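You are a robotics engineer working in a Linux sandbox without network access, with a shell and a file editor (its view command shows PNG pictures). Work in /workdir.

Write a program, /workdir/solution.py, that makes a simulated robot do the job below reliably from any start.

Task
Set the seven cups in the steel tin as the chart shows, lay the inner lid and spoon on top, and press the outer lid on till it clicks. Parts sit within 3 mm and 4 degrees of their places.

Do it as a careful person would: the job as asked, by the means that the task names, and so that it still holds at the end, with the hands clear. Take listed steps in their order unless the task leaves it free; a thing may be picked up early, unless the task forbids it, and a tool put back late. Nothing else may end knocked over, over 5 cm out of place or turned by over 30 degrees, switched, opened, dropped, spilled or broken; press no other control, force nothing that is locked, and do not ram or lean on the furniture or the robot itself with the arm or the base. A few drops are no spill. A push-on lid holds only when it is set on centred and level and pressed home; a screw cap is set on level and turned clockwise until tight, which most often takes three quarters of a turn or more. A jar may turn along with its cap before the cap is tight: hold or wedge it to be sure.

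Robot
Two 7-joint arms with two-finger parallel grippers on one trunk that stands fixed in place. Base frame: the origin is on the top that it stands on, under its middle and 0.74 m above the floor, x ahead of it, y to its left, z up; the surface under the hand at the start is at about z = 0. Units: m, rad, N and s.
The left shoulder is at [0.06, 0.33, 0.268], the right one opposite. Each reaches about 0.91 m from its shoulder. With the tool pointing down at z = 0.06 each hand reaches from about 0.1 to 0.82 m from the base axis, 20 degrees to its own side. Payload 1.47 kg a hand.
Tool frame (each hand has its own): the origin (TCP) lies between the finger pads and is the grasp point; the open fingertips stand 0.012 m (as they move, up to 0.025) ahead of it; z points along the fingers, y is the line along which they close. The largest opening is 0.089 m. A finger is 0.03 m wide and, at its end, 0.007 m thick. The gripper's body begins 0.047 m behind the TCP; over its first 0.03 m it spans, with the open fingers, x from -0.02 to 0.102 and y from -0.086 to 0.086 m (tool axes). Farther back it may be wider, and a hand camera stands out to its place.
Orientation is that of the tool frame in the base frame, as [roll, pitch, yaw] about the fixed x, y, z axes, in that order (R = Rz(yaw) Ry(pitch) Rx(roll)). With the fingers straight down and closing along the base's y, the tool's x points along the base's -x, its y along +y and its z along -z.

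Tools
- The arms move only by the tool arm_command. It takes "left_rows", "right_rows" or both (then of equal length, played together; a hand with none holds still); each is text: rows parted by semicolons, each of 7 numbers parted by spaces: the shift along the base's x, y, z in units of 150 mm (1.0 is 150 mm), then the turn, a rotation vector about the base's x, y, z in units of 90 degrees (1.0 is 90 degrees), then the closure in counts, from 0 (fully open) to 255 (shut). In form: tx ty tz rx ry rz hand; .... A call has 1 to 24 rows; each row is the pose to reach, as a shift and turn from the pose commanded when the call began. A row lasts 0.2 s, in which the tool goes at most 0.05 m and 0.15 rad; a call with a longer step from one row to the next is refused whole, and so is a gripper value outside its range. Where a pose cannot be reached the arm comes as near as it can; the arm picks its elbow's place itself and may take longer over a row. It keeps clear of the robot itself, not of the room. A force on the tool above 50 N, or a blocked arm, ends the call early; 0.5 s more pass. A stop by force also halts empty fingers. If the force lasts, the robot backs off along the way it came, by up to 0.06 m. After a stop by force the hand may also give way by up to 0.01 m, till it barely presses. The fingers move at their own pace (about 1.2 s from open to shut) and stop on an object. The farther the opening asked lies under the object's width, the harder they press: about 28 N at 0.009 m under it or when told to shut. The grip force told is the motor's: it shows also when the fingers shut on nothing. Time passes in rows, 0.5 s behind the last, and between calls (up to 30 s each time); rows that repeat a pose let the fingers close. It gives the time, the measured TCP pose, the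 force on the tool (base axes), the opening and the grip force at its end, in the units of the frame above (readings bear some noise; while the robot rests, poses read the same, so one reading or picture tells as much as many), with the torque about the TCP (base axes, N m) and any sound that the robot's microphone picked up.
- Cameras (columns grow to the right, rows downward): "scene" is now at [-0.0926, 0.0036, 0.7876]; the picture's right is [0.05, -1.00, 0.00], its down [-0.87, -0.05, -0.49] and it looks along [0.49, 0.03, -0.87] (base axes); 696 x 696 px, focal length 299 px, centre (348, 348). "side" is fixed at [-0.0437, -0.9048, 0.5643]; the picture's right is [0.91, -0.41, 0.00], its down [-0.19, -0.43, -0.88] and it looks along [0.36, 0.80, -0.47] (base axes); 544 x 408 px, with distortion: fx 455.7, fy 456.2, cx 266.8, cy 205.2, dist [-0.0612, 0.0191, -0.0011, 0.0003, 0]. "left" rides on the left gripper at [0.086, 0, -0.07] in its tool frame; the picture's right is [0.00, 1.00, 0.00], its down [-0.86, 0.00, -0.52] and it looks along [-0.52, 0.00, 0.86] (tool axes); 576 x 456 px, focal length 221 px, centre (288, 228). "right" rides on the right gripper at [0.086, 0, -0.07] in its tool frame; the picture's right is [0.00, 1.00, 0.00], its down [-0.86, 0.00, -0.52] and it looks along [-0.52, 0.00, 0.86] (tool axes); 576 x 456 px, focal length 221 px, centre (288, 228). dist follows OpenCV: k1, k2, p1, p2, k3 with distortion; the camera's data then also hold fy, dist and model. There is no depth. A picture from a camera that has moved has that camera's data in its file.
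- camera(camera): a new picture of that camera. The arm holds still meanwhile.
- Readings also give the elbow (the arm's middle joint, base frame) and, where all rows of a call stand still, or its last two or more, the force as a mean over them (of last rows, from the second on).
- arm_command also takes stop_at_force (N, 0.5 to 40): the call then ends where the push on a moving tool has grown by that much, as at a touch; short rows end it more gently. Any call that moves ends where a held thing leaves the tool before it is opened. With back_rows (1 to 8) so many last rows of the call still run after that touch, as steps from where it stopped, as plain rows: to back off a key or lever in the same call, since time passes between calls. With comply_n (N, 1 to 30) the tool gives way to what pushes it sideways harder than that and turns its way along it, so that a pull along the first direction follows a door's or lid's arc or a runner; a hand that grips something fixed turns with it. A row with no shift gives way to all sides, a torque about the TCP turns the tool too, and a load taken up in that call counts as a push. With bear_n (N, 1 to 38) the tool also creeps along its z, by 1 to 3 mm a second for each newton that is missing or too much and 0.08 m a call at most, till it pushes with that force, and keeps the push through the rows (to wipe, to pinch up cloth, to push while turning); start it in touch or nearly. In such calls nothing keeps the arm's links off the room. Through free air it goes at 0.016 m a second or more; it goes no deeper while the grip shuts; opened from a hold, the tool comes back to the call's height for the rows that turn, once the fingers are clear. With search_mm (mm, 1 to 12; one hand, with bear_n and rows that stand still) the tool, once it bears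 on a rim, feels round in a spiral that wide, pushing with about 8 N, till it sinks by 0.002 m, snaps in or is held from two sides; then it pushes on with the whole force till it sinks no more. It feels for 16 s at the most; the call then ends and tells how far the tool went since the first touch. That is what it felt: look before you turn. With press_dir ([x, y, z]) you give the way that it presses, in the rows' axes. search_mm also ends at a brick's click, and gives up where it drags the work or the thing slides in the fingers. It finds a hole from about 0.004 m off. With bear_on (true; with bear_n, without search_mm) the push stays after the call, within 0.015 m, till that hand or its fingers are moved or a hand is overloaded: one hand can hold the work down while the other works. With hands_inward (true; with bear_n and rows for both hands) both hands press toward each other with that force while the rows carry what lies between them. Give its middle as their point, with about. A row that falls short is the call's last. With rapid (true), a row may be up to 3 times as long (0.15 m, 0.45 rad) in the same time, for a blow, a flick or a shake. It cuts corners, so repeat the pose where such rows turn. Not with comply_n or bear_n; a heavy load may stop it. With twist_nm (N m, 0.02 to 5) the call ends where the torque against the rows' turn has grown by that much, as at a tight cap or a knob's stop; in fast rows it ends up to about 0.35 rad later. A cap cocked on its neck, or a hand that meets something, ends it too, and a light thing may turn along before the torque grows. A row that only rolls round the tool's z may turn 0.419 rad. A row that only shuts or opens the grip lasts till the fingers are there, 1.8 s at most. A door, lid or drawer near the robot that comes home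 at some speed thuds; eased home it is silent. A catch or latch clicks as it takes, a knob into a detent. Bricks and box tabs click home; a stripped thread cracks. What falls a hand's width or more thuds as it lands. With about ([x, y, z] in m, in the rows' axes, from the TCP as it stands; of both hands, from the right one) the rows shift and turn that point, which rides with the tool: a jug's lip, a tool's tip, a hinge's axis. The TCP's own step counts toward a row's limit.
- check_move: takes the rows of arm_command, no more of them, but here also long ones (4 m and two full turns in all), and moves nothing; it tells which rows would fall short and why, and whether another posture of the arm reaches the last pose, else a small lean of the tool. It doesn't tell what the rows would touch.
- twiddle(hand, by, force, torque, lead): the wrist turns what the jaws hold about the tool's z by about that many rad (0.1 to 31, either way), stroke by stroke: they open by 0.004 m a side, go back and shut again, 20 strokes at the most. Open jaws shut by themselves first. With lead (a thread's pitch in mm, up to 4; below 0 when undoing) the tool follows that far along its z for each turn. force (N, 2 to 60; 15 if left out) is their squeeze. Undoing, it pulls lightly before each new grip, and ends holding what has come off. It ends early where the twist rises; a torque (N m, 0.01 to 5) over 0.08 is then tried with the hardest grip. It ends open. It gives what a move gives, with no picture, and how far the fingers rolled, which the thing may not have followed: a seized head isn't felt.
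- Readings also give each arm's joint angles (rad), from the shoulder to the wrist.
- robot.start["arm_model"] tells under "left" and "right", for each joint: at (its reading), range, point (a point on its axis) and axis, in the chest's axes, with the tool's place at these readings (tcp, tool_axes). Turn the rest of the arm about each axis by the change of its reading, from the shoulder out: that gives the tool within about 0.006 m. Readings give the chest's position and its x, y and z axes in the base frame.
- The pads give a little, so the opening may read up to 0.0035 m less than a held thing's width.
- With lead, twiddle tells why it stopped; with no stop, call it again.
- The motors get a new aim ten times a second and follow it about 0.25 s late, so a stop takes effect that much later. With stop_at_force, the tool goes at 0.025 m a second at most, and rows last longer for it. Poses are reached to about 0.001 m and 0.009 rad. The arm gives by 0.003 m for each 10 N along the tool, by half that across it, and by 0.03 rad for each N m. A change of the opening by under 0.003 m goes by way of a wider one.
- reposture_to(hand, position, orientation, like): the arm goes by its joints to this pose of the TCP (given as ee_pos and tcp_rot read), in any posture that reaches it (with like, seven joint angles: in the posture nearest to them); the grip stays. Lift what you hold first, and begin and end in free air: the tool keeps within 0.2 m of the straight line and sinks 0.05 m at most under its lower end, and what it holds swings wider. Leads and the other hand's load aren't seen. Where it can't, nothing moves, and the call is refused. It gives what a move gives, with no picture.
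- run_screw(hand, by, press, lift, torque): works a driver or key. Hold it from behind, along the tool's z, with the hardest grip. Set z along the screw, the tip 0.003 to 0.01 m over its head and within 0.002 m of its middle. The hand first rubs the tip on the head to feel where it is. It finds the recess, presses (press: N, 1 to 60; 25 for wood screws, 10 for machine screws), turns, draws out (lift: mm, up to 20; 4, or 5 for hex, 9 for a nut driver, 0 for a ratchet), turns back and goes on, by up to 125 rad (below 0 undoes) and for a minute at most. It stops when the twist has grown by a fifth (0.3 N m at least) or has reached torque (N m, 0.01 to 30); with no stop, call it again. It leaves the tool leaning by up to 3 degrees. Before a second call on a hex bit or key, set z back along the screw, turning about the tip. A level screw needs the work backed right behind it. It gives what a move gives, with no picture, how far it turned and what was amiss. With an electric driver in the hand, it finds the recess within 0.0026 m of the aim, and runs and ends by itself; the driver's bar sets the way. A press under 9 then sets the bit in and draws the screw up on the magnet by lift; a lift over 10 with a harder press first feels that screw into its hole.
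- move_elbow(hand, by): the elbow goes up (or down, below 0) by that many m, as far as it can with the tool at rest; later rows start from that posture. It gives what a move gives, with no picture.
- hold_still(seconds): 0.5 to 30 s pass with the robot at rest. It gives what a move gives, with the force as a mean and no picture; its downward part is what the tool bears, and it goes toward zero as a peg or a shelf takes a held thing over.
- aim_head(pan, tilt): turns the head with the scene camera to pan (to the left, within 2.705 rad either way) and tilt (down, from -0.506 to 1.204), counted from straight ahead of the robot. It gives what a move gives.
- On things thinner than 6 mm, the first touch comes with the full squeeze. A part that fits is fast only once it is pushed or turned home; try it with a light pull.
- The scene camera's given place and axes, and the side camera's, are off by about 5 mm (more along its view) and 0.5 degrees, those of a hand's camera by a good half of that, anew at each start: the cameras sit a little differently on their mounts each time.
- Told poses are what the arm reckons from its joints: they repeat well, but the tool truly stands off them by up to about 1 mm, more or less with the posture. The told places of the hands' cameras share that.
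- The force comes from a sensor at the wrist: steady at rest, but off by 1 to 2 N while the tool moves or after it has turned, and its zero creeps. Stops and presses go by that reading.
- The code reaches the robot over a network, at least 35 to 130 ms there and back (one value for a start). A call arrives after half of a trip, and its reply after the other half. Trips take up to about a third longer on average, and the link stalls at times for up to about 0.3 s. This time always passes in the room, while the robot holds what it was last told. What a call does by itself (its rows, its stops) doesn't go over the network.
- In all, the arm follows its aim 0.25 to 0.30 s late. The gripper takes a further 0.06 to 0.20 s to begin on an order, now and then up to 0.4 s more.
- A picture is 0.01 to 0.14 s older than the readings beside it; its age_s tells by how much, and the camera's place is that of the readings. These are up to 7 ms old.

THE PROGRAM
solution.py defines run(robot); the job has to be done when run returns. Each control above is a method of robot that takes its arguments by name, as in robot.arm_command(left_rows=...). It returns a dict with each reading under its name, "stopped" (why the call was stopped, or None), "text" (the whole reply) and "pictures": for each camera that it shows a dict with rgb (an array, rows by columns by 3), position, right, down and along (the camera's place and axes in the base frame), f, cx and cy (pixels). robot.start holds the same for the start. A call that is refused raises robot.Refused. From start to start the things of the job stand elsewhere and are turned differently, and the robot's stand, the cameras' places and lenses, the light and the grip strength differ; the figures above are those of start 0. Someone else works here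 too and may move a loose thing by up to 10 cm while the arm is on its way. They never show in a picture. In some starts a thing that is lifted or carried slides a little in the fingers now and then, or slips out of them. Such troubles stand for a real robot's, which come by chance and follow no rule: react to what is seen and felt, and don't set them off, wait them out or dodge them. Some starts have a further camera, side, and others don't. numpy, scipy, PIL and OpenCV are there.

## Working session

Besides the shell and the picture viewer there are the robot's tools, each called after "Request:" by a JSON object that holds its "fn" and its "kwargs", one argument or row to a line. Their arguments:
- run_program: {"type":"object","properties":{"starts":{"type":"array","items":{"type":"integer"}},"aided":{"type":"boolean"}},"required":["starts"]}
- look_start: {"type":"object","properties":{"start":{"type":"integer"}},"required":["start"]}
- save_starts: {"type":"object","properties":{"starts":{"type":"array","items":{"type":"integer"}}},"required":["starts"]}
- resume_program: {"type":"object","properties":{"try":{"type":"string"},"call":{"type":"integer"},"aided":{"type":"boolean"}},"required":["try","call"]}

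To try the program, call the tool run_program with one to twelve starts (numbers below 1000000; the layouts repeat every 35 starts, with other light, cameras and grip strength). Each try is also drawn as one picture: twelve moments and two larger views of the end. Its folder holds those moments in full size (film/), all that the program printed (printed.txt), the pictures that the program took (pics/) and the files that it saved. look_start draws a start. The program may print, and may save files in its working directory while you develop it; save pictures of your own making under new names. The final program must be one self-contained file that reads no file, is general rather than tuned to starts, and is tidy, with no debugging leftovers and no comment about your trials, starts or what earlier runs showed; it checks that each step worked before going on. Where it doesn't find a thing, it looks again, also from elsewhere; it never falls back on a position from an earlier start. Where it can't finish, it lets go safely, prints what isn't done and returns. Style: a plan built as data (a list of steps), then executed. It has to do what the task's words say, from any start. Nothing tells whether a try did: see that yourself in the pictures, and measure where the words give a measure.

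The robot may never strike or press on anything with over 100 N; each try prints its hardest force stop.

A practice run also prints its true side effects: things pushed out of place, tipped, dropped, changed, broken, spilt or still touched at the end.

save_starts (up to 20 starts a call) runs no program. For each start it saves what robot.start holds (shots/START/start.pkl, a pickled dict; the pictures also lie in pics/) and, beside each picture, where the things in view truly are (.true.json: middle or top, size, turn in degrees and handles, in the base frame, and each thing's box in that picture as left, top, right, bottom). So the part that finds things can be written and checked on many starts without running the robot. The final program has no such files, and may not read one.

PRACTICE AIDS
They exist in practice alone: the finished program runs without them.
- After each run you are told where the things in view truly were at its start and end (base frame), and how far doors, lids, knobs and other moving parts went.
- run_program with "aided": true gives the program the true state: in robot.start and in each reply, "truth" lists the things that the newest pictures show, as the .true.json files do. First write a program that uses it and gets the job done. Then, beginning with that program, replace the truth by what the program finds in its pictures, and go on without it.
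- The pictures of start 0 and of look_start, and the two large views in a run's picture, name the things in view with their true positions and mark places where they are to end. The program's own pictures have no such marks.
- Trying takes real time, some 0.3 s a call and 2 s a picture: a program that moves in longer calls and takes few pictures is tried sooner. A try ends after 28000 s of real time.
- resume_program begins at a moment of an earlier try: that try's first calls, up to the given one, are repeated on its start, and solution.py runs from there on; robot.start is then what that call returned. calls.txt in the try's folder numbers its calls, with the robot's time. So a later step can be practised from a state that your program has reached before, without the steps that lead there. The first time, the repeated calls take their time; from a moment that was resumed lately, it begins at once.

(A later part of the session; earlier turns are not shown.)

```bash
cd /workdir/dev; cat src/6_job.py
```

```text
# ---------------------------------------------------------------- the job

ALL_YAWS = np.radians(np.arange(0, 360, 7.5))
LEANS = (0, 0.15, -0.15, 0.3, -0.3, 0.45, -0.45, 0.6, -0.6, 0.75)
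SPOON_TURNS = np.array([0, 0.25, -0.25, 0.5, -0.5])
SLACK = 0.018           # how much wider than a part the fingers come down round it
TIGHT_SLACK = 0.007     # the same inside the tin
RIM_OPENING = 0.035     # at which the corners of the fingertips rest on a cup's rim
TIPPING = 0.75          # a cup that is tipped this far from lying falls on its foot
TIDY = Step("tidy", "tin")
ROUNDS = 12             # of looking and carrying, at most, for each step


def opening_for(part, foot, width=None):
    return (width or SHAPES[part].width) + (TIGHT_SLACK if foot[2] > 0 and "lid" not in part else SLACK)


def short_of(wanted, lengths):
    return np.clip(wanted - lengths, 0, None)


class Job(Scout):
    """Carries the parts to their places."""

    def __init__(self, robot):
        super().__init__(robot)
        self.troubles = Counter()   # (hand, part, lean) -> extra cost, for having gone wrong
        self.laid = []              # the steps whose parts are in the tin

    # -- choosing hand and grip

    def place_of(self, step):
        axes = unit(np.array([self.up, self.up + np.pi / 2]))
        return lifted(self.table.feet["tin"][:2] + step.offset @ axes, step.height)

    def outward(self, foot):
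        """The direction from the tin's middle to this place."""
        return np.arctan2(*(foot - self.table.feet["tin"])[1::-1])

    def rated(self, hand, part, poses, opening, extra=0.0):
        """(cost, pose) of those of these grips on the part that will do, the best first."""
        approach = np.stack([at_height(poses, z) for z in np.linspace(poses[0, 2], HOVER_Z, 6)])
        gap = self.table.clearance(hand, approach, opening, [part, *self.packed]).min(0)
        points, radii = hand_at(poses, opening)
        other_arm = (np.linalg.norm(points[..., :2] - BASES[OTHER[hand]], axis=-1) - radii).min(-1)
        reach, _, _, roll, lean = to_polar(hand, poses).T
        usable = in_reach(hand, approach).all(0) & (gap > 0.002) & (np.abs(roll) < 2.65)
        cost = (extra + np.abs(lean) + reach + 0.02 * roll**4
                + 40 * short_of(0.17, other_arm) + 100 * short_of(0.237, wrist_place(hand, poses)[0])
                + 60 * short_of(0.02, gap) + 400 * short_of(0.008, gap))
        return [(cost[k], poses[k]) for k in np.argsort(cost) if usable[k]]

    def holds(self, hand, part, foot, hold, yaws, lean, extra=0.0):
        """(cost, pose) of the ways to hold the upright part at that place, the best first."""
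        poses = grip_poses(part, foot, hold, yaws, lean)
        return self.rated(hand, part, poses, opening_for(part, foot), extra + self.troubles[hand, part, lean])

    def final_moves(self, step):
        """Moves that end in the part's place; picks is empty where it has to be fetched first."""
        part, foot, place = step.part, self.table.feet[step.part], self.place_of(step)
        if part == "spoon":     # its handle stays on the camera's side of the fingers
            yaws = [([self.table.spoon_yaw + turn], [self.up - np.pi / 2 + turn], 2 * abs(turn))
                    for turn in SPOON_TURNS]
        elif any(step.offset):  # the fingers close along the ring
            pick_yaws, put_yaws = (self.outward(at) + np.array([0, np.pi]) for at in (foot, place))
            yaws = [(pick_yaws if foot[2] > 0 else ALL_YAWS, put_yaws, 0)]
        else:
            yaws = [(ALL_YAWS, ALL_YAWS, 0)]
        for hand, lean, (pick_yaws, put_yaws, extra) in product(BASES, LEANS[:3], yaws):
            puts = self.holds(hand, part, place, step.hold, put_yaws, lean,
                              extra + 15 * abs(lean) + 0.3 * (hand != self.hand))
            if puts:
                yield Move(hand, step.hold, self.holds(hand, part, foot, step.hold, pick_yaws, lean), puts)

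    def relay_moves(self, part, finals):
        """Moves to free spots from which a final move can go on, with a leaning hand if need be."""
        hold, foot = SHAPES[part].hold, self.table.feet[part]
        free = self.table.free_spots(part, foot)
        yaws = [(ALL_YAWS, ALL_YAWS[::3])]
        if part == "spoon":
            yaws = [(self.table.spoon_yaw + flip + SPOON_TURNS, self.up - np.pi / 2 + flip + SPOON_TURNS)
                    for flip in (0, np.pi)]
        for hand, lean, (pick_yaws, put_yaws) in product(BASES, LEANS, yaws):
            picks = self.holds(hand, part, foot, hold, pick_yaws, lean)
            for last in BASES if picks else ():
                near = (spot for spot in free
                        if max(np.linalg.norm(spot[:2] - BASES[arm]) for arm in (hand, last)) < 0.62)
                for spot in islice(near, 0, 9, 4):
                    puts = self.holds(hand, part, spot, hold, put_yaws, lean)
                    yield from (Move(hand, hold, picks, puts, spot, Move(last, final.hold, [], final.puts))
                                for final in finals if puts and final.hand == last)

    def moves(self, step):
        """All moves for a step, the safest first."""
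        finals = list(self.final_moves(step))
        direct = sorted((move for move in finals if move.picks), key=lambda move: move.cost)
        yield from (move for move in direct if move.cost < 2.2)
        yield from sorted([*direct, *self.relay_moves(step.part, finals)], key=lambda move: move.cost)

    def reachable(self, hand, ways):
        """Whether the arm can come to one of these poses; ways is cut down till that is its first."""
        self.work_with(hand)
        while ways and self.route(hand, at_height(ways[0][1], HOVER_Z), ways[0][1]) is None:
            ways[:] = [way for way in ways if abs(wrap(way[1][3] - ways[0][1][3])) > 0.35]
        return bool(ways)

    def choose(self, step):
        for move in self.moves(step):
            needs = [(move.then.hand, move.then.puts)] if move.then else []
            needs += [(move.hand, move.puts), (move.hand, move.picks)]
            if all(ways for _, ways in needs) and all(self.reachable(*need) for need in needs):
                ends = [at_height(ways[0][1], CARRY_Z + move.hold) for ways in (move.picks, move.puts)]
                carries = self.table.clear_paths(move.hand, *ends, SHAPES[step.part].width, Load(step.part, move.hold))
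                if next(carries, None) is not None:
                    return move
        raise Setback(f"no hand can take the {step.part} to its place")

    # -- handling

    def grip_at(self, part, hold, planned, turn):
        """The planned grip, moved to where the part is now known to stand."""
        foot = self.table.feet[part]
        yaw = self.table.spoon_yaw - turn if part == "spoon" else planned[3]
        ways = self.holds(self.hand, part, foot, hold, [yaw], planned[4])
        if not ways or np.linalg.norm((ways[0][1] - planned)[:2]) > 0.03 or abs(wrap(yaw - planned[3])) > 0.35:
            raise Setback(f"the {part} needs another grip where it stands")
        return ways[0][1]

    def pick(self, part, move):
        hand, rig, shape = self.hand, self.rig, SHAPES[part]
        hold, (_, planned) = move.hold, move.picks[0]
        rig.opening[hand] = opening_for(part, self.table.feet[part])
        turn = self.table.spoon_yaw - planned[3]
        self.travel(hand, at_height(planned, HOVER_Z), then=planned)
        view = rig.look(hand)
        self.note(view)
        self.measure(view, part)
        grip = self.grip_at(part, hold, planned, turn)
        above = min(self.table.feet[part][2] + shape.top + 0.04, HOVER_Z - 0.02)
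        rig.move(hand, at_height(grip, above + 0.02), 0.02)
        rig.move(hand, at_height(grip, above), 0.01)
        self.measure(rig.look(hand), part)
        self.take(part, self.grip_at(part, hold, grip, turn), shape.width)
        position, axes = rig.frame(hand)
        grasp = (self.table.feet[part] - position) @ axes * (1, 0, 1)
        self.load = Load(part, hold, shape.width, grasp, turn, rig.pose(hand)[4])
        if move.spot is None:
            self.held(rig.look(hand), self.table.feet[part][2])
        self.lift()

    def take(self, part, grip, width, play=0.0):
        """Come down to the grip and close. The fingers may also close where they touch, up to play above it."""
        if self.rig.feel(self.hand, grip):
            if self.rig.miss(self.hand, grip) > play:
                raise Blocked(f"the fingers met something beside the {part}")
            self.rise(self.rig.pose(self.hand)[2] + 0.0025)
        self.rig.set_opening(self.hand, 0)
        if not width - 0.005 < self.rig.width(self.hand) < width + 0.004:
            raise Setback(f"the fingers did not close on the {part}")

    def lift(self):
        self.rig.move(self.hand, self.rig.pose(self.hand) + [0, 0, 0.01, 0, 0], 0.005)
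        self.rise(CARRY_Z + self.load.hold)
        self.check_grip()

    def check_grip(self):
        if self.rig.width(self.hand) < self.load.width - 0.008:
            raise Setback(f"the {self.load.part} has slipped out")

    def held(self, view, height=None):
        """Foot and yaw of the load, which may have slid; height is that of its foot if it stands."""
        self.check_grip()
        load, shape = self.load, SHAPES[self.load.part]
        upright = np.r_[self.rig.pose(self.hand)[:4], load.lean]
        position, axes, hand_yaw = upright[:3], tool_axes(upright), upright[3]
        guess, yaw = position + axes @ load.grasp, hand_yaw + load.turn
        if height is None:      # the load tips with the hand
            view = view.turned(axes @ self.rig.frame(self.hand)[1].T, position)
        else:
            guess[2] = height
        if load.part == "spoon":
            foot, found, share = fit_spoon(view, guess, yaw, height_known=True)
            if height is None and np.linalg.norm(foot - guess) > 0.0012:
                foot, found, share = fit_spoon(view, guess, found, height_known=False)
            if share > 0.8 or abs(found - yaw) > 0.05:      # glare on the handle feigns a slight turn
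                yaw = found
        elif height is None:
            foot, share = fit_held(view, load.part, guess)
        else:
            rim = find_rim(view, load.part, guess + (0, 0, shape.rim), shape.edge, 0.011, 0.001)
            foot, share = rim.middle - (0, 0, shape.rim), rim.share
        if share < 0.5:
            raise Setback(f"the {load.part} sits askew in the fingers")
        load.grasp, load.turn = (foot - position) @ axes, yaw - hand_yaw
        return foot, yaw

    def release(self, foot):
        part, pose = self.load.part, self.rig.pose(self.hand)
        if part not in self.packed:
            self.rig.move(self.hand, pose + [0, 0, 0.001, 0, 0])
        self.rig.set_opening(self.hand, self.load.width + TIGHT_SLACK)
        self.table.put(part, foot, 0.02, pose[3] + self.load.turn)
        self.load = None
        self.rise(HOVER_Z)

    def set_down(self, pose, spot):
        """Stand the load on the table."""
        hand, rig = self.hand, self.rig
        self.travel(hand, at_height(pose, CARRY_Z + self.load.hold))
        self.check_grip()
        rig.feel(hand, pose - [0, 0, 0.015, 0, 0])
        self.check_grip()
        if rig.pose(hand)[2] > pose[2] + 0.03:
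            self.table.shunned.append((spot[:2], 0.15))
            raise Setback(f"something is in the way under the {self.load.part}")
        self.release(spot)
        self.note(rig.look(hand))

    def aim(self, step):
        """The pose at the present height that has the load right over its place, and the load's height."""
        view = self.rig.look(self.hand)
        foot, yaw = self.held(view)
        if "lid" not in step.part:
            self.measure(view, "tin")
        pose = self.rig.pose(self.hand)
        pose[:2] += (self.place_of(step) - foot)[:2]
        if step.part == "spoon":
            pose[3] += wrap(self.up - np.pi / 2 - yaw)
        pose[4] = self.load.lean
        return pose, foot[2]

    def lower(self, step, pose):
        """Bring the load to its place and down till it touches; give how far above its place that is."""
        hand, rig = self.hand, self.rig
        self.travel(hand, at_height(pose, CARRY_Z + step.hold))
        off_the_rim = replace(step, offset=0.95 * np.array(step.offset))
        for _ in range(4):
            pose, height = self.aim(off_the_rim)
            miss = np.linalg.norm(pose[:2] - rig.pose(hand)[:2])
            rig.move(hand, pose)
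            if miss < 0.003:
                break
        entry = SHAPES["tin"].top + 0.004 if "lid" in step.part else 0.048
        for _ in range(3):
            if rig.feel(hand, at_height(pose, pose[2] - height + entry)):
                break
            pose, height = self.aim(step)
            rig.move(hand, pose - [0, 0, 0.002, 0, 0])
            touched = rig.feel(hand, at_height(pose, pose[2] - height + step.height - 0.008))
            self.check_grip()
            gap = rig.pose(hand)[2] - (pose[2] - height) - step.height
            if touched and -0.005 < gap < step.gap:
                return gap
            self.rise(pose[2] - height + entry + 0.005)
        raise Jammed(f"the {step.part} did not go down into its place")

    def clicks_under(self, *forces):
        """Bear down on the load with one force after the other; tell whether it clicked."""
        for force in forces:
            self.rig.stay(self.hand, rows=8, bear_n=force)
            if any(sound in str(self.rig.state.get("heard")) for sound in ("snap", "click")):
                return True
            self.check_grip()
        return False

    def press_home(self, gap):
        """Press the outer lid, now this far above its place, till it clicks."""
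        hand, rig = self.hand, self.rig
        home = rig.pose(hand)[2] - gap
        above = at_height(rig.pose(hand), home + 0.012)
        clicked = self.clicks_under(6, 14)
        for _ in range(5):
            if clicked or rig.pose(hand)[2] < home + 0.003:
                break
            # The lid rides on the rim. The torque tells on which side, and it is shifted that way.
            about_x, about_y, _ = rig.state[f"{hand}_wrist_torque"]
            above[:2] += 0.0015 * unit(np.arctan2(about_x, -about_y))
            self.rise(above[2])
            rig.move(hand, above)
            rig.feel(hand, at_height(above, home - 0.008))
            clicked = self.clicks_under(6, 14)
        if not (clicked or self.clicks_under(22, 30, 36)):
            raise Setback("the outer lid did not click")

    def carry(self, step):
        """Lower the part into its place and, still holding it, give its height above that place.

        Where no single grip will do, stand it on a spot on the way instead, and give None.
        """
        move = self.choose(step)
        (_, pick), (_, put) = move.picks[0], move.puts[0]
        if move.spot is None and "lid" in step.part:    # the lid will hide the tin
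            self.travel(self.hand, at_height(put, HOVER_Z))
            self.measure(self.rig.look(self.hand), "tin")
        try:
            self.pick(step.part, move)
            if move.spot is not None:
                return self.set_down(put, move.spot)
            if "tin" not in self.table.feet:
                raise Setback("the tin has gone")
            return self.lower(step, put)
        except Setback as setback:
            self.troubles[move.hand, step.part, pick[4]] += 1 if isinstance(setback, Blocked) else 0.3
            raise

    def slide(self, step, foot):
        """Shift a cup from there to its place in the tin, by bearing lightly on its rim."""
        miss = foot - self.place_of(step)
        moves = sorted(self.final_moves(step), key=lambda move: move.puts[0][0])
        move = next((move for move in moves if self.reachable(move.hand, move.puts)), None)
        if move is None:
            raise Setback(f"no hand can reach the {step.part}")
        hand, rig, pose = move.hand, self.rig, move.puts[0][1]
        rig.opening[hand] = RIM_OPENING
        self.travel(hand, at_height(pose, HOVER_Z), then=pose)
        self.measure(rig.look(hand), "tin")
        pose = grip_poses(step.part, self.place_of(step) + miss, CUP.top + 0.024, [pose[3]], pose[4])[0]
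        rig.move(hand, at_height(pose, HOVER_Z - 0.03))
        rig.move(hand, pose + [0, 0, 0.01, 0, 0], 0.01)
        if not rig.feel(hand, pose - [0, 0, 0.008, 0, 0]) or abs(rig.pose(hand)[2] - pose[2]) > 0.005:
            raise Setback(f"the fingertips did not come to rest on the {step.part}")
        rig.stay(hand, rows=3, bear_n=5)
        rig.command(hand, line(rig.pose(hand), rig.pose(hand) - np.r_[miss, 0, 0], 0.0007), bear_n=5)
        self.rise(HOVER_Z)

    def misfit(self, step):
        """How far the part, as last measured, is from its place; 1 is the most that will do."""
        miss, turn = self.table.feet[step.part] - self.place_of(step), 0
        if step.part == "spoon":    # its middle counts, not its bowl
            turn = wrap(self.table.spoon_yaw - self.up + np.pi / 2)
            miss += lifted(0.0225 * turn * unit(self.up), 0)
        return max(np.linalg.norm(miss) / 0.003, abs(turn) / 0.055)

    def views_onto(self, part, z):
        """Views from that height above a part, from one side after another."""
        for hand, roll in product((self.hand, OTHER[self.hand]), (0, 1.5)):
            self.work_with(hand)
            self.rig.opening[hand] = WIDE_OPEN
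            reach, bearing, *_ = to_polar(hand, np.r_[self.table.feet[part], 0, 0])
            if self.visit(hand, (max(reach, 0.24), bearing, z, roll, 0)):
                yield self.rig.look(hand)

    def views_into_tin(self):
        """Near views from above the tin, which is measured in each."""
        for view in self.views_onto("tin", HOVER_Z):
            self.measure(view, "tin")
            yield view

    # -- the actions of the plan: each takes one go at its step and tells whether the step is done

    def lay(self, step, leeway):
        hemmed_in = step.hold == BRIM_HOLD      # it cannot be gripped again, and is left to tidy
        if self.misfit(step) < (3 if hemmed_in else leeway):
            self.packed.add(step.part)
            self.laid.append(step)
            return True
        if self.misfit(step) > 10 and self.neighbours(step):
            self.dig_out(step)
        if self.carry(step) is not None:
            self.release(self.place_of(step))
            view = self.rig.look(self.hand)
            self.measure(view, "tin")
            self.measure(view, step.part)
        return False

    def tidy(self, _, leeway):
        """Measure all the cups once more, for a later one may have pushed them, and slide the worst back."""
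        misses = {}
        for view in self.views_into_tin():
            for cup in self.laid:
                with suppress(Setback):
                    self.measure(view, cup.part)
                    misses[cup.part] = self.misfit(cup), self.table.feet[cup.part] - self.place_of(cup), cup
                self.table.put(cup.part, self.place_of(cup), 0.003)
            if len(misses) == len(self.laid):
                break
        if not misses:
            raise Setback("no cup shows in the tin")
        misfit, miss, cup = max(misses.values(), key=lambda found: found[0])
        if misfit >= leeway:
            self.slide(cup, self.place_of(cup) + miss)
        return misfit < leeway

    def close(self, step, _):
        gap = self.carry(step)
        if gap is None:
            return False
        self.press_home(gap)
        self.packed.add(step.part)
        self.release(self.place_of(step))
        self.measure(self.rig.look(self.hand), step.part)
        return True

    # -- setbacks

    def set_aside(self, lean):
        """Stand the load on a free spot nearby, or else where it came from."""
        hand, part = self.hand, self.load.part
        for spot in [*self.table.free_spots(part, self.rig.pose(hand))[:24:3], self.table.feet[part]]:
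            ways = self.holds(hand, part, spot, self.load.hold, ALL_YAWS, lean)
            if self.reachable(hand, ways):
                return self.set_down(ways[0][1], spot)
        raise Setback(f"nowhere to stand the {part}")

    def take_up(self, part, *lies):
        """Lift a part that lies awry, by the best of these grips."""
        rig, hold, grips = self.rig, SHAPES[part].hold, []
        for lie, hand in product(lies, BASES):
            tcp = lie.foot + hold * tilted_axis(lie.direction, lie.slope)
            poses = np.array([[*tcp, lie.direction, lie.slope], [*tcp, lie.direction + np.pi, -lie.slope]])
            ways = self.rated(hand, part, poses, opening_for(part, lie.foot, lie.width), 0.3 * (hand != self.hand))
            grips += [(cost, hand, pose, lie) for cost, pose in ways]
        for cost, hand, grip, lie in sorted(grips, key=lambda found: found[0]):
            if self.reachable(hand, [(cost, grip)]):
                rig.opening[hand] = opening_for(part, lie.foot, lie.width)
                self.travel(hand, at_height(grip, HIGH_Z), then=grip)
                rig.move(hand, grip + [0, 0, 0.06, 0, 0])
                self.take(part, grip, lie.width, play=0.025)
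                self.table.put(part, lie.foot * (1, 1, 0), 0.02)
                self.load = Load(part, hold + rig.pose(hand)[2] - grip[2], lie.width)
                return self.lift()
        raise Setback(f"no hand can take the {part} where it lies")

    def take_out(self, part, *lies):
        """Put a part that lies awry in or on something level on the table."""
        self.take_up(part, *lies)
        self.rise(HIGH_Z if "lid" in part else HOVER_Z)
        self.set_aside(0)

    def stand_up(self, part, foot, axis):
        """Lift a cup that lies on its side, and let it go tipped so far that it falls on its foot."""
        self.take_up(part, Lie(foot, axis))
        position, axes = self.rig.frame(self.hand)
        middle = position + (CUP.hold - CUP.radius) * axes[:, 2]
        self.set_aside(-TIPPING if shows_mouth(self.rig.look(self.hand), part, middle, axes) else TIPPING)

    def neighbours(self, step):
        """The steps of the outer cups that stand too near to this step's cup for the fingers."""
        foot = self.table.feet[step.part]
        return [cup for cup in self.laid if step.part in SPICES and foot[2] > 0 and any(cup.offset)
                and np.linalg.norm(self.place_of(cup) - foot) < 0.07]

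    def dig_out(self, step):
        """Take a cup out of a wrong gap in the ring. It is slid free towards its own, behind any cup in its way."""
        def along_ring(cup, turn):
            return replace(cup, offset=RING * unit(here + way * turn - self.up))

        foot = self.table.feet[step.part]
        here = self.outward(foot)
        way = np.sign(wrap(self.outward(self.place_of(step)) - here))
        ahead = [cup for cup in self.neighbours(step) if way * wrap(self.outward(self.place_of(cup)) - here) > 0]
        for cup in ahead:
            self.slide(along_ring(cup, 1.55), self.place_of(cup))
        freed = along_ring(step, 0.25)
        self.slide(freed, foot)
        self.take_out(step.part, Lie(self.place_of(freed), self.outward(self.place_of(freed))))
        for cup in ahead:
            self.slide(cup, self.place_of(along_ring(cup, 1.55)))

    def take_off(self, lid):
        """If the lid has come to rest on the tin or on the other lid, lay it on the table."""
        for prop in [part for part in ("tin", "outer lid") if part in self.table.feet]:
            self.rise(HIGH_Z)
            views = list(islice(self.views_onto(prop, HIGH_Z), 2))
            *lie, share = fit_propped(views, lid, prop, self.table.feet[prop]) if views else (0,)
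            if share > 0.75:
                return self.take_out(lid, Lie(*lie, SHAPES[lid].width))

    def let_go(self):
        """Get the hand up and empty; what it holds is stood on the table."""
        hand, rig, load = self.hand, self.rig, self.load
        if load and rig.width(hand) > load.width - 0.008 and rig.opening[hand] == 0:
            self.rise(CARRY_Z + load.hold)
            self.look_about()
            return self.set_aside(rig.pose(hand)[4])
        if load:
            del self.table.feet[load.part]
            self.load = None
        if rig.opening[hand] == 0:
            rig.set_opening(hand, min(rig.width(hand) + TIGHT_SLACK, WIDE_OPEN))
        self.rise(HOVER_Z)

    def located(self, step):
        return step.part in self.table.feet and "tin" in self.table.feet

    def look_round_tin(self, step):
        """Look whether the part has come to lie in the tin, or has toppled off its rim to either side."""
        self.table.feet.pop(step.part, None)
        views = list(self.views_into_tin())
        if step.part in SPICES and views:
            foot, direction, slope, share = fit_perched(views, step.part, self.table.feet["tin"])
            if share > 0.7 and foot[2] > FLOOR + 0.007:
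                level = abs(slope) < 0.12
                return self.take_out(step.part, Lie(foot, self.outward(foot)) if level else Lie(foot, direction, slope))
        for view in views:
            for sighting in find_in_tin(view, step.part, self.table.feet["tin"], step.height):
                self.table.put(step.part, sighting.foot, 0.01, sighting.yaw)
                with suppress(Setback):
                    return self.measure(view, step.part)
        if step.part not in SPICES or not views:
            return
        if toppled := self.find_toppled(step.part, views):
            self.stand_up(step.part, *toppled)
        elif step.part not in self.table.feet:
            foot, axis, _, share = fit_lying(views, self.table.feet["tin"], [self.place_of(cup) for cup in self.laid])
            if share > 0.72:    # it is gripped round its side or by its ends, as the tin leaves room
                grips = product(((axis, CUP.width), (axis + np.pi / 2, CUP.top)), (0, 0.008, -0.008))
                self.take_out(step.part, *(Lie(foot + lifted(shift * unit(direction), 0), direction, 0, width)
                                           for (direction, width), shift in grips))

    def recover(self, step):
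        """Empty the hand and look for the part and the tin; tell whether both are found."""
        feet = self.table.feet
        self.let_go()
        if "lid" in step.part and step.part not in feet:
            self.take_off(step.part)
        self.look_about()
        if self.search(lambda: "tin" in feet) and (step.part not in feet or feet[step.part][2] > 0):
            self.look_round_tin(step)
        return "tin" in feet and self.search(lambda: self.located(step))

    def perform(self, step):
        """Do one step, trying again after setbacks; tell whether it is done."""
        upset = None
        for leeway in np.linspace(0.72, 1, ROUNDS):
            try:
                if (upset or not self.located(step)) and not self.recover(step):
                    return False
                if isinstance(upset, Jammed) and step.part in SPICES and self.laid:
                    self.perform(TIDY)
                upset = None
                self.table.feet.update((laid.part, self.place_of(laid)) for laid in self.laid)
                if getattr(self, step.action)(step, leeway):
                    return True
            except Setback as setback:
                print(f"{step.action} {step.part}: {setback}")
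                if step.part in self.packed:    # the lid has clicked all the same
                    return True
                upset = setback
        return False


def make_plan(chart):
    """The steps in the leaflet's order. chart lists the middle cup, then the ring anticlockwise from the top."""
    ring = [(spice, tuple(RING * unit(k * np.pi / 3))) for k, spice in enumerate(chart[1:])]
    return [
        Step("lay", chart[0], (0, 0), FLOOR, CUP.hold),
        *(Step("lay", spice, offset, FLOOR, CUP.hold) for spice, offset in ring[0::2]),
        *(Step("lay", spice, offset, FLOOR, BRIM_HOLD, gap=0.013) for spice, offset in ring[1::2]),
        TIDY,
        Step("lay", "inner lid", (0, 0), 0.040, SHAPES["inner lid"].hold),
        Step("lay", "spoon", (-0.049, 0.0225), 0.043, SHAPES["spoon"].hold),
        Step("close", "outer lid", (0, 0), 0.053, SHAPES["outer lid"].hold, gap=0.012),
    ]


def run(robot):
    job = Job(robot)
    try:
        job.survey()
    except Setback as setback:
        print(f"Nothing is packed: {setback}")
        return
    plan = make_plan(job.chart)
    while plan and job.perform(plan[0]):
        plan.pop(0)
    with suppress(Setback):
        job.let_go()
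        job.park(job.hand)
    if plan:
        print("Not done:", ", ".join(f"{step.action} {step.part}" for step in plan))
```

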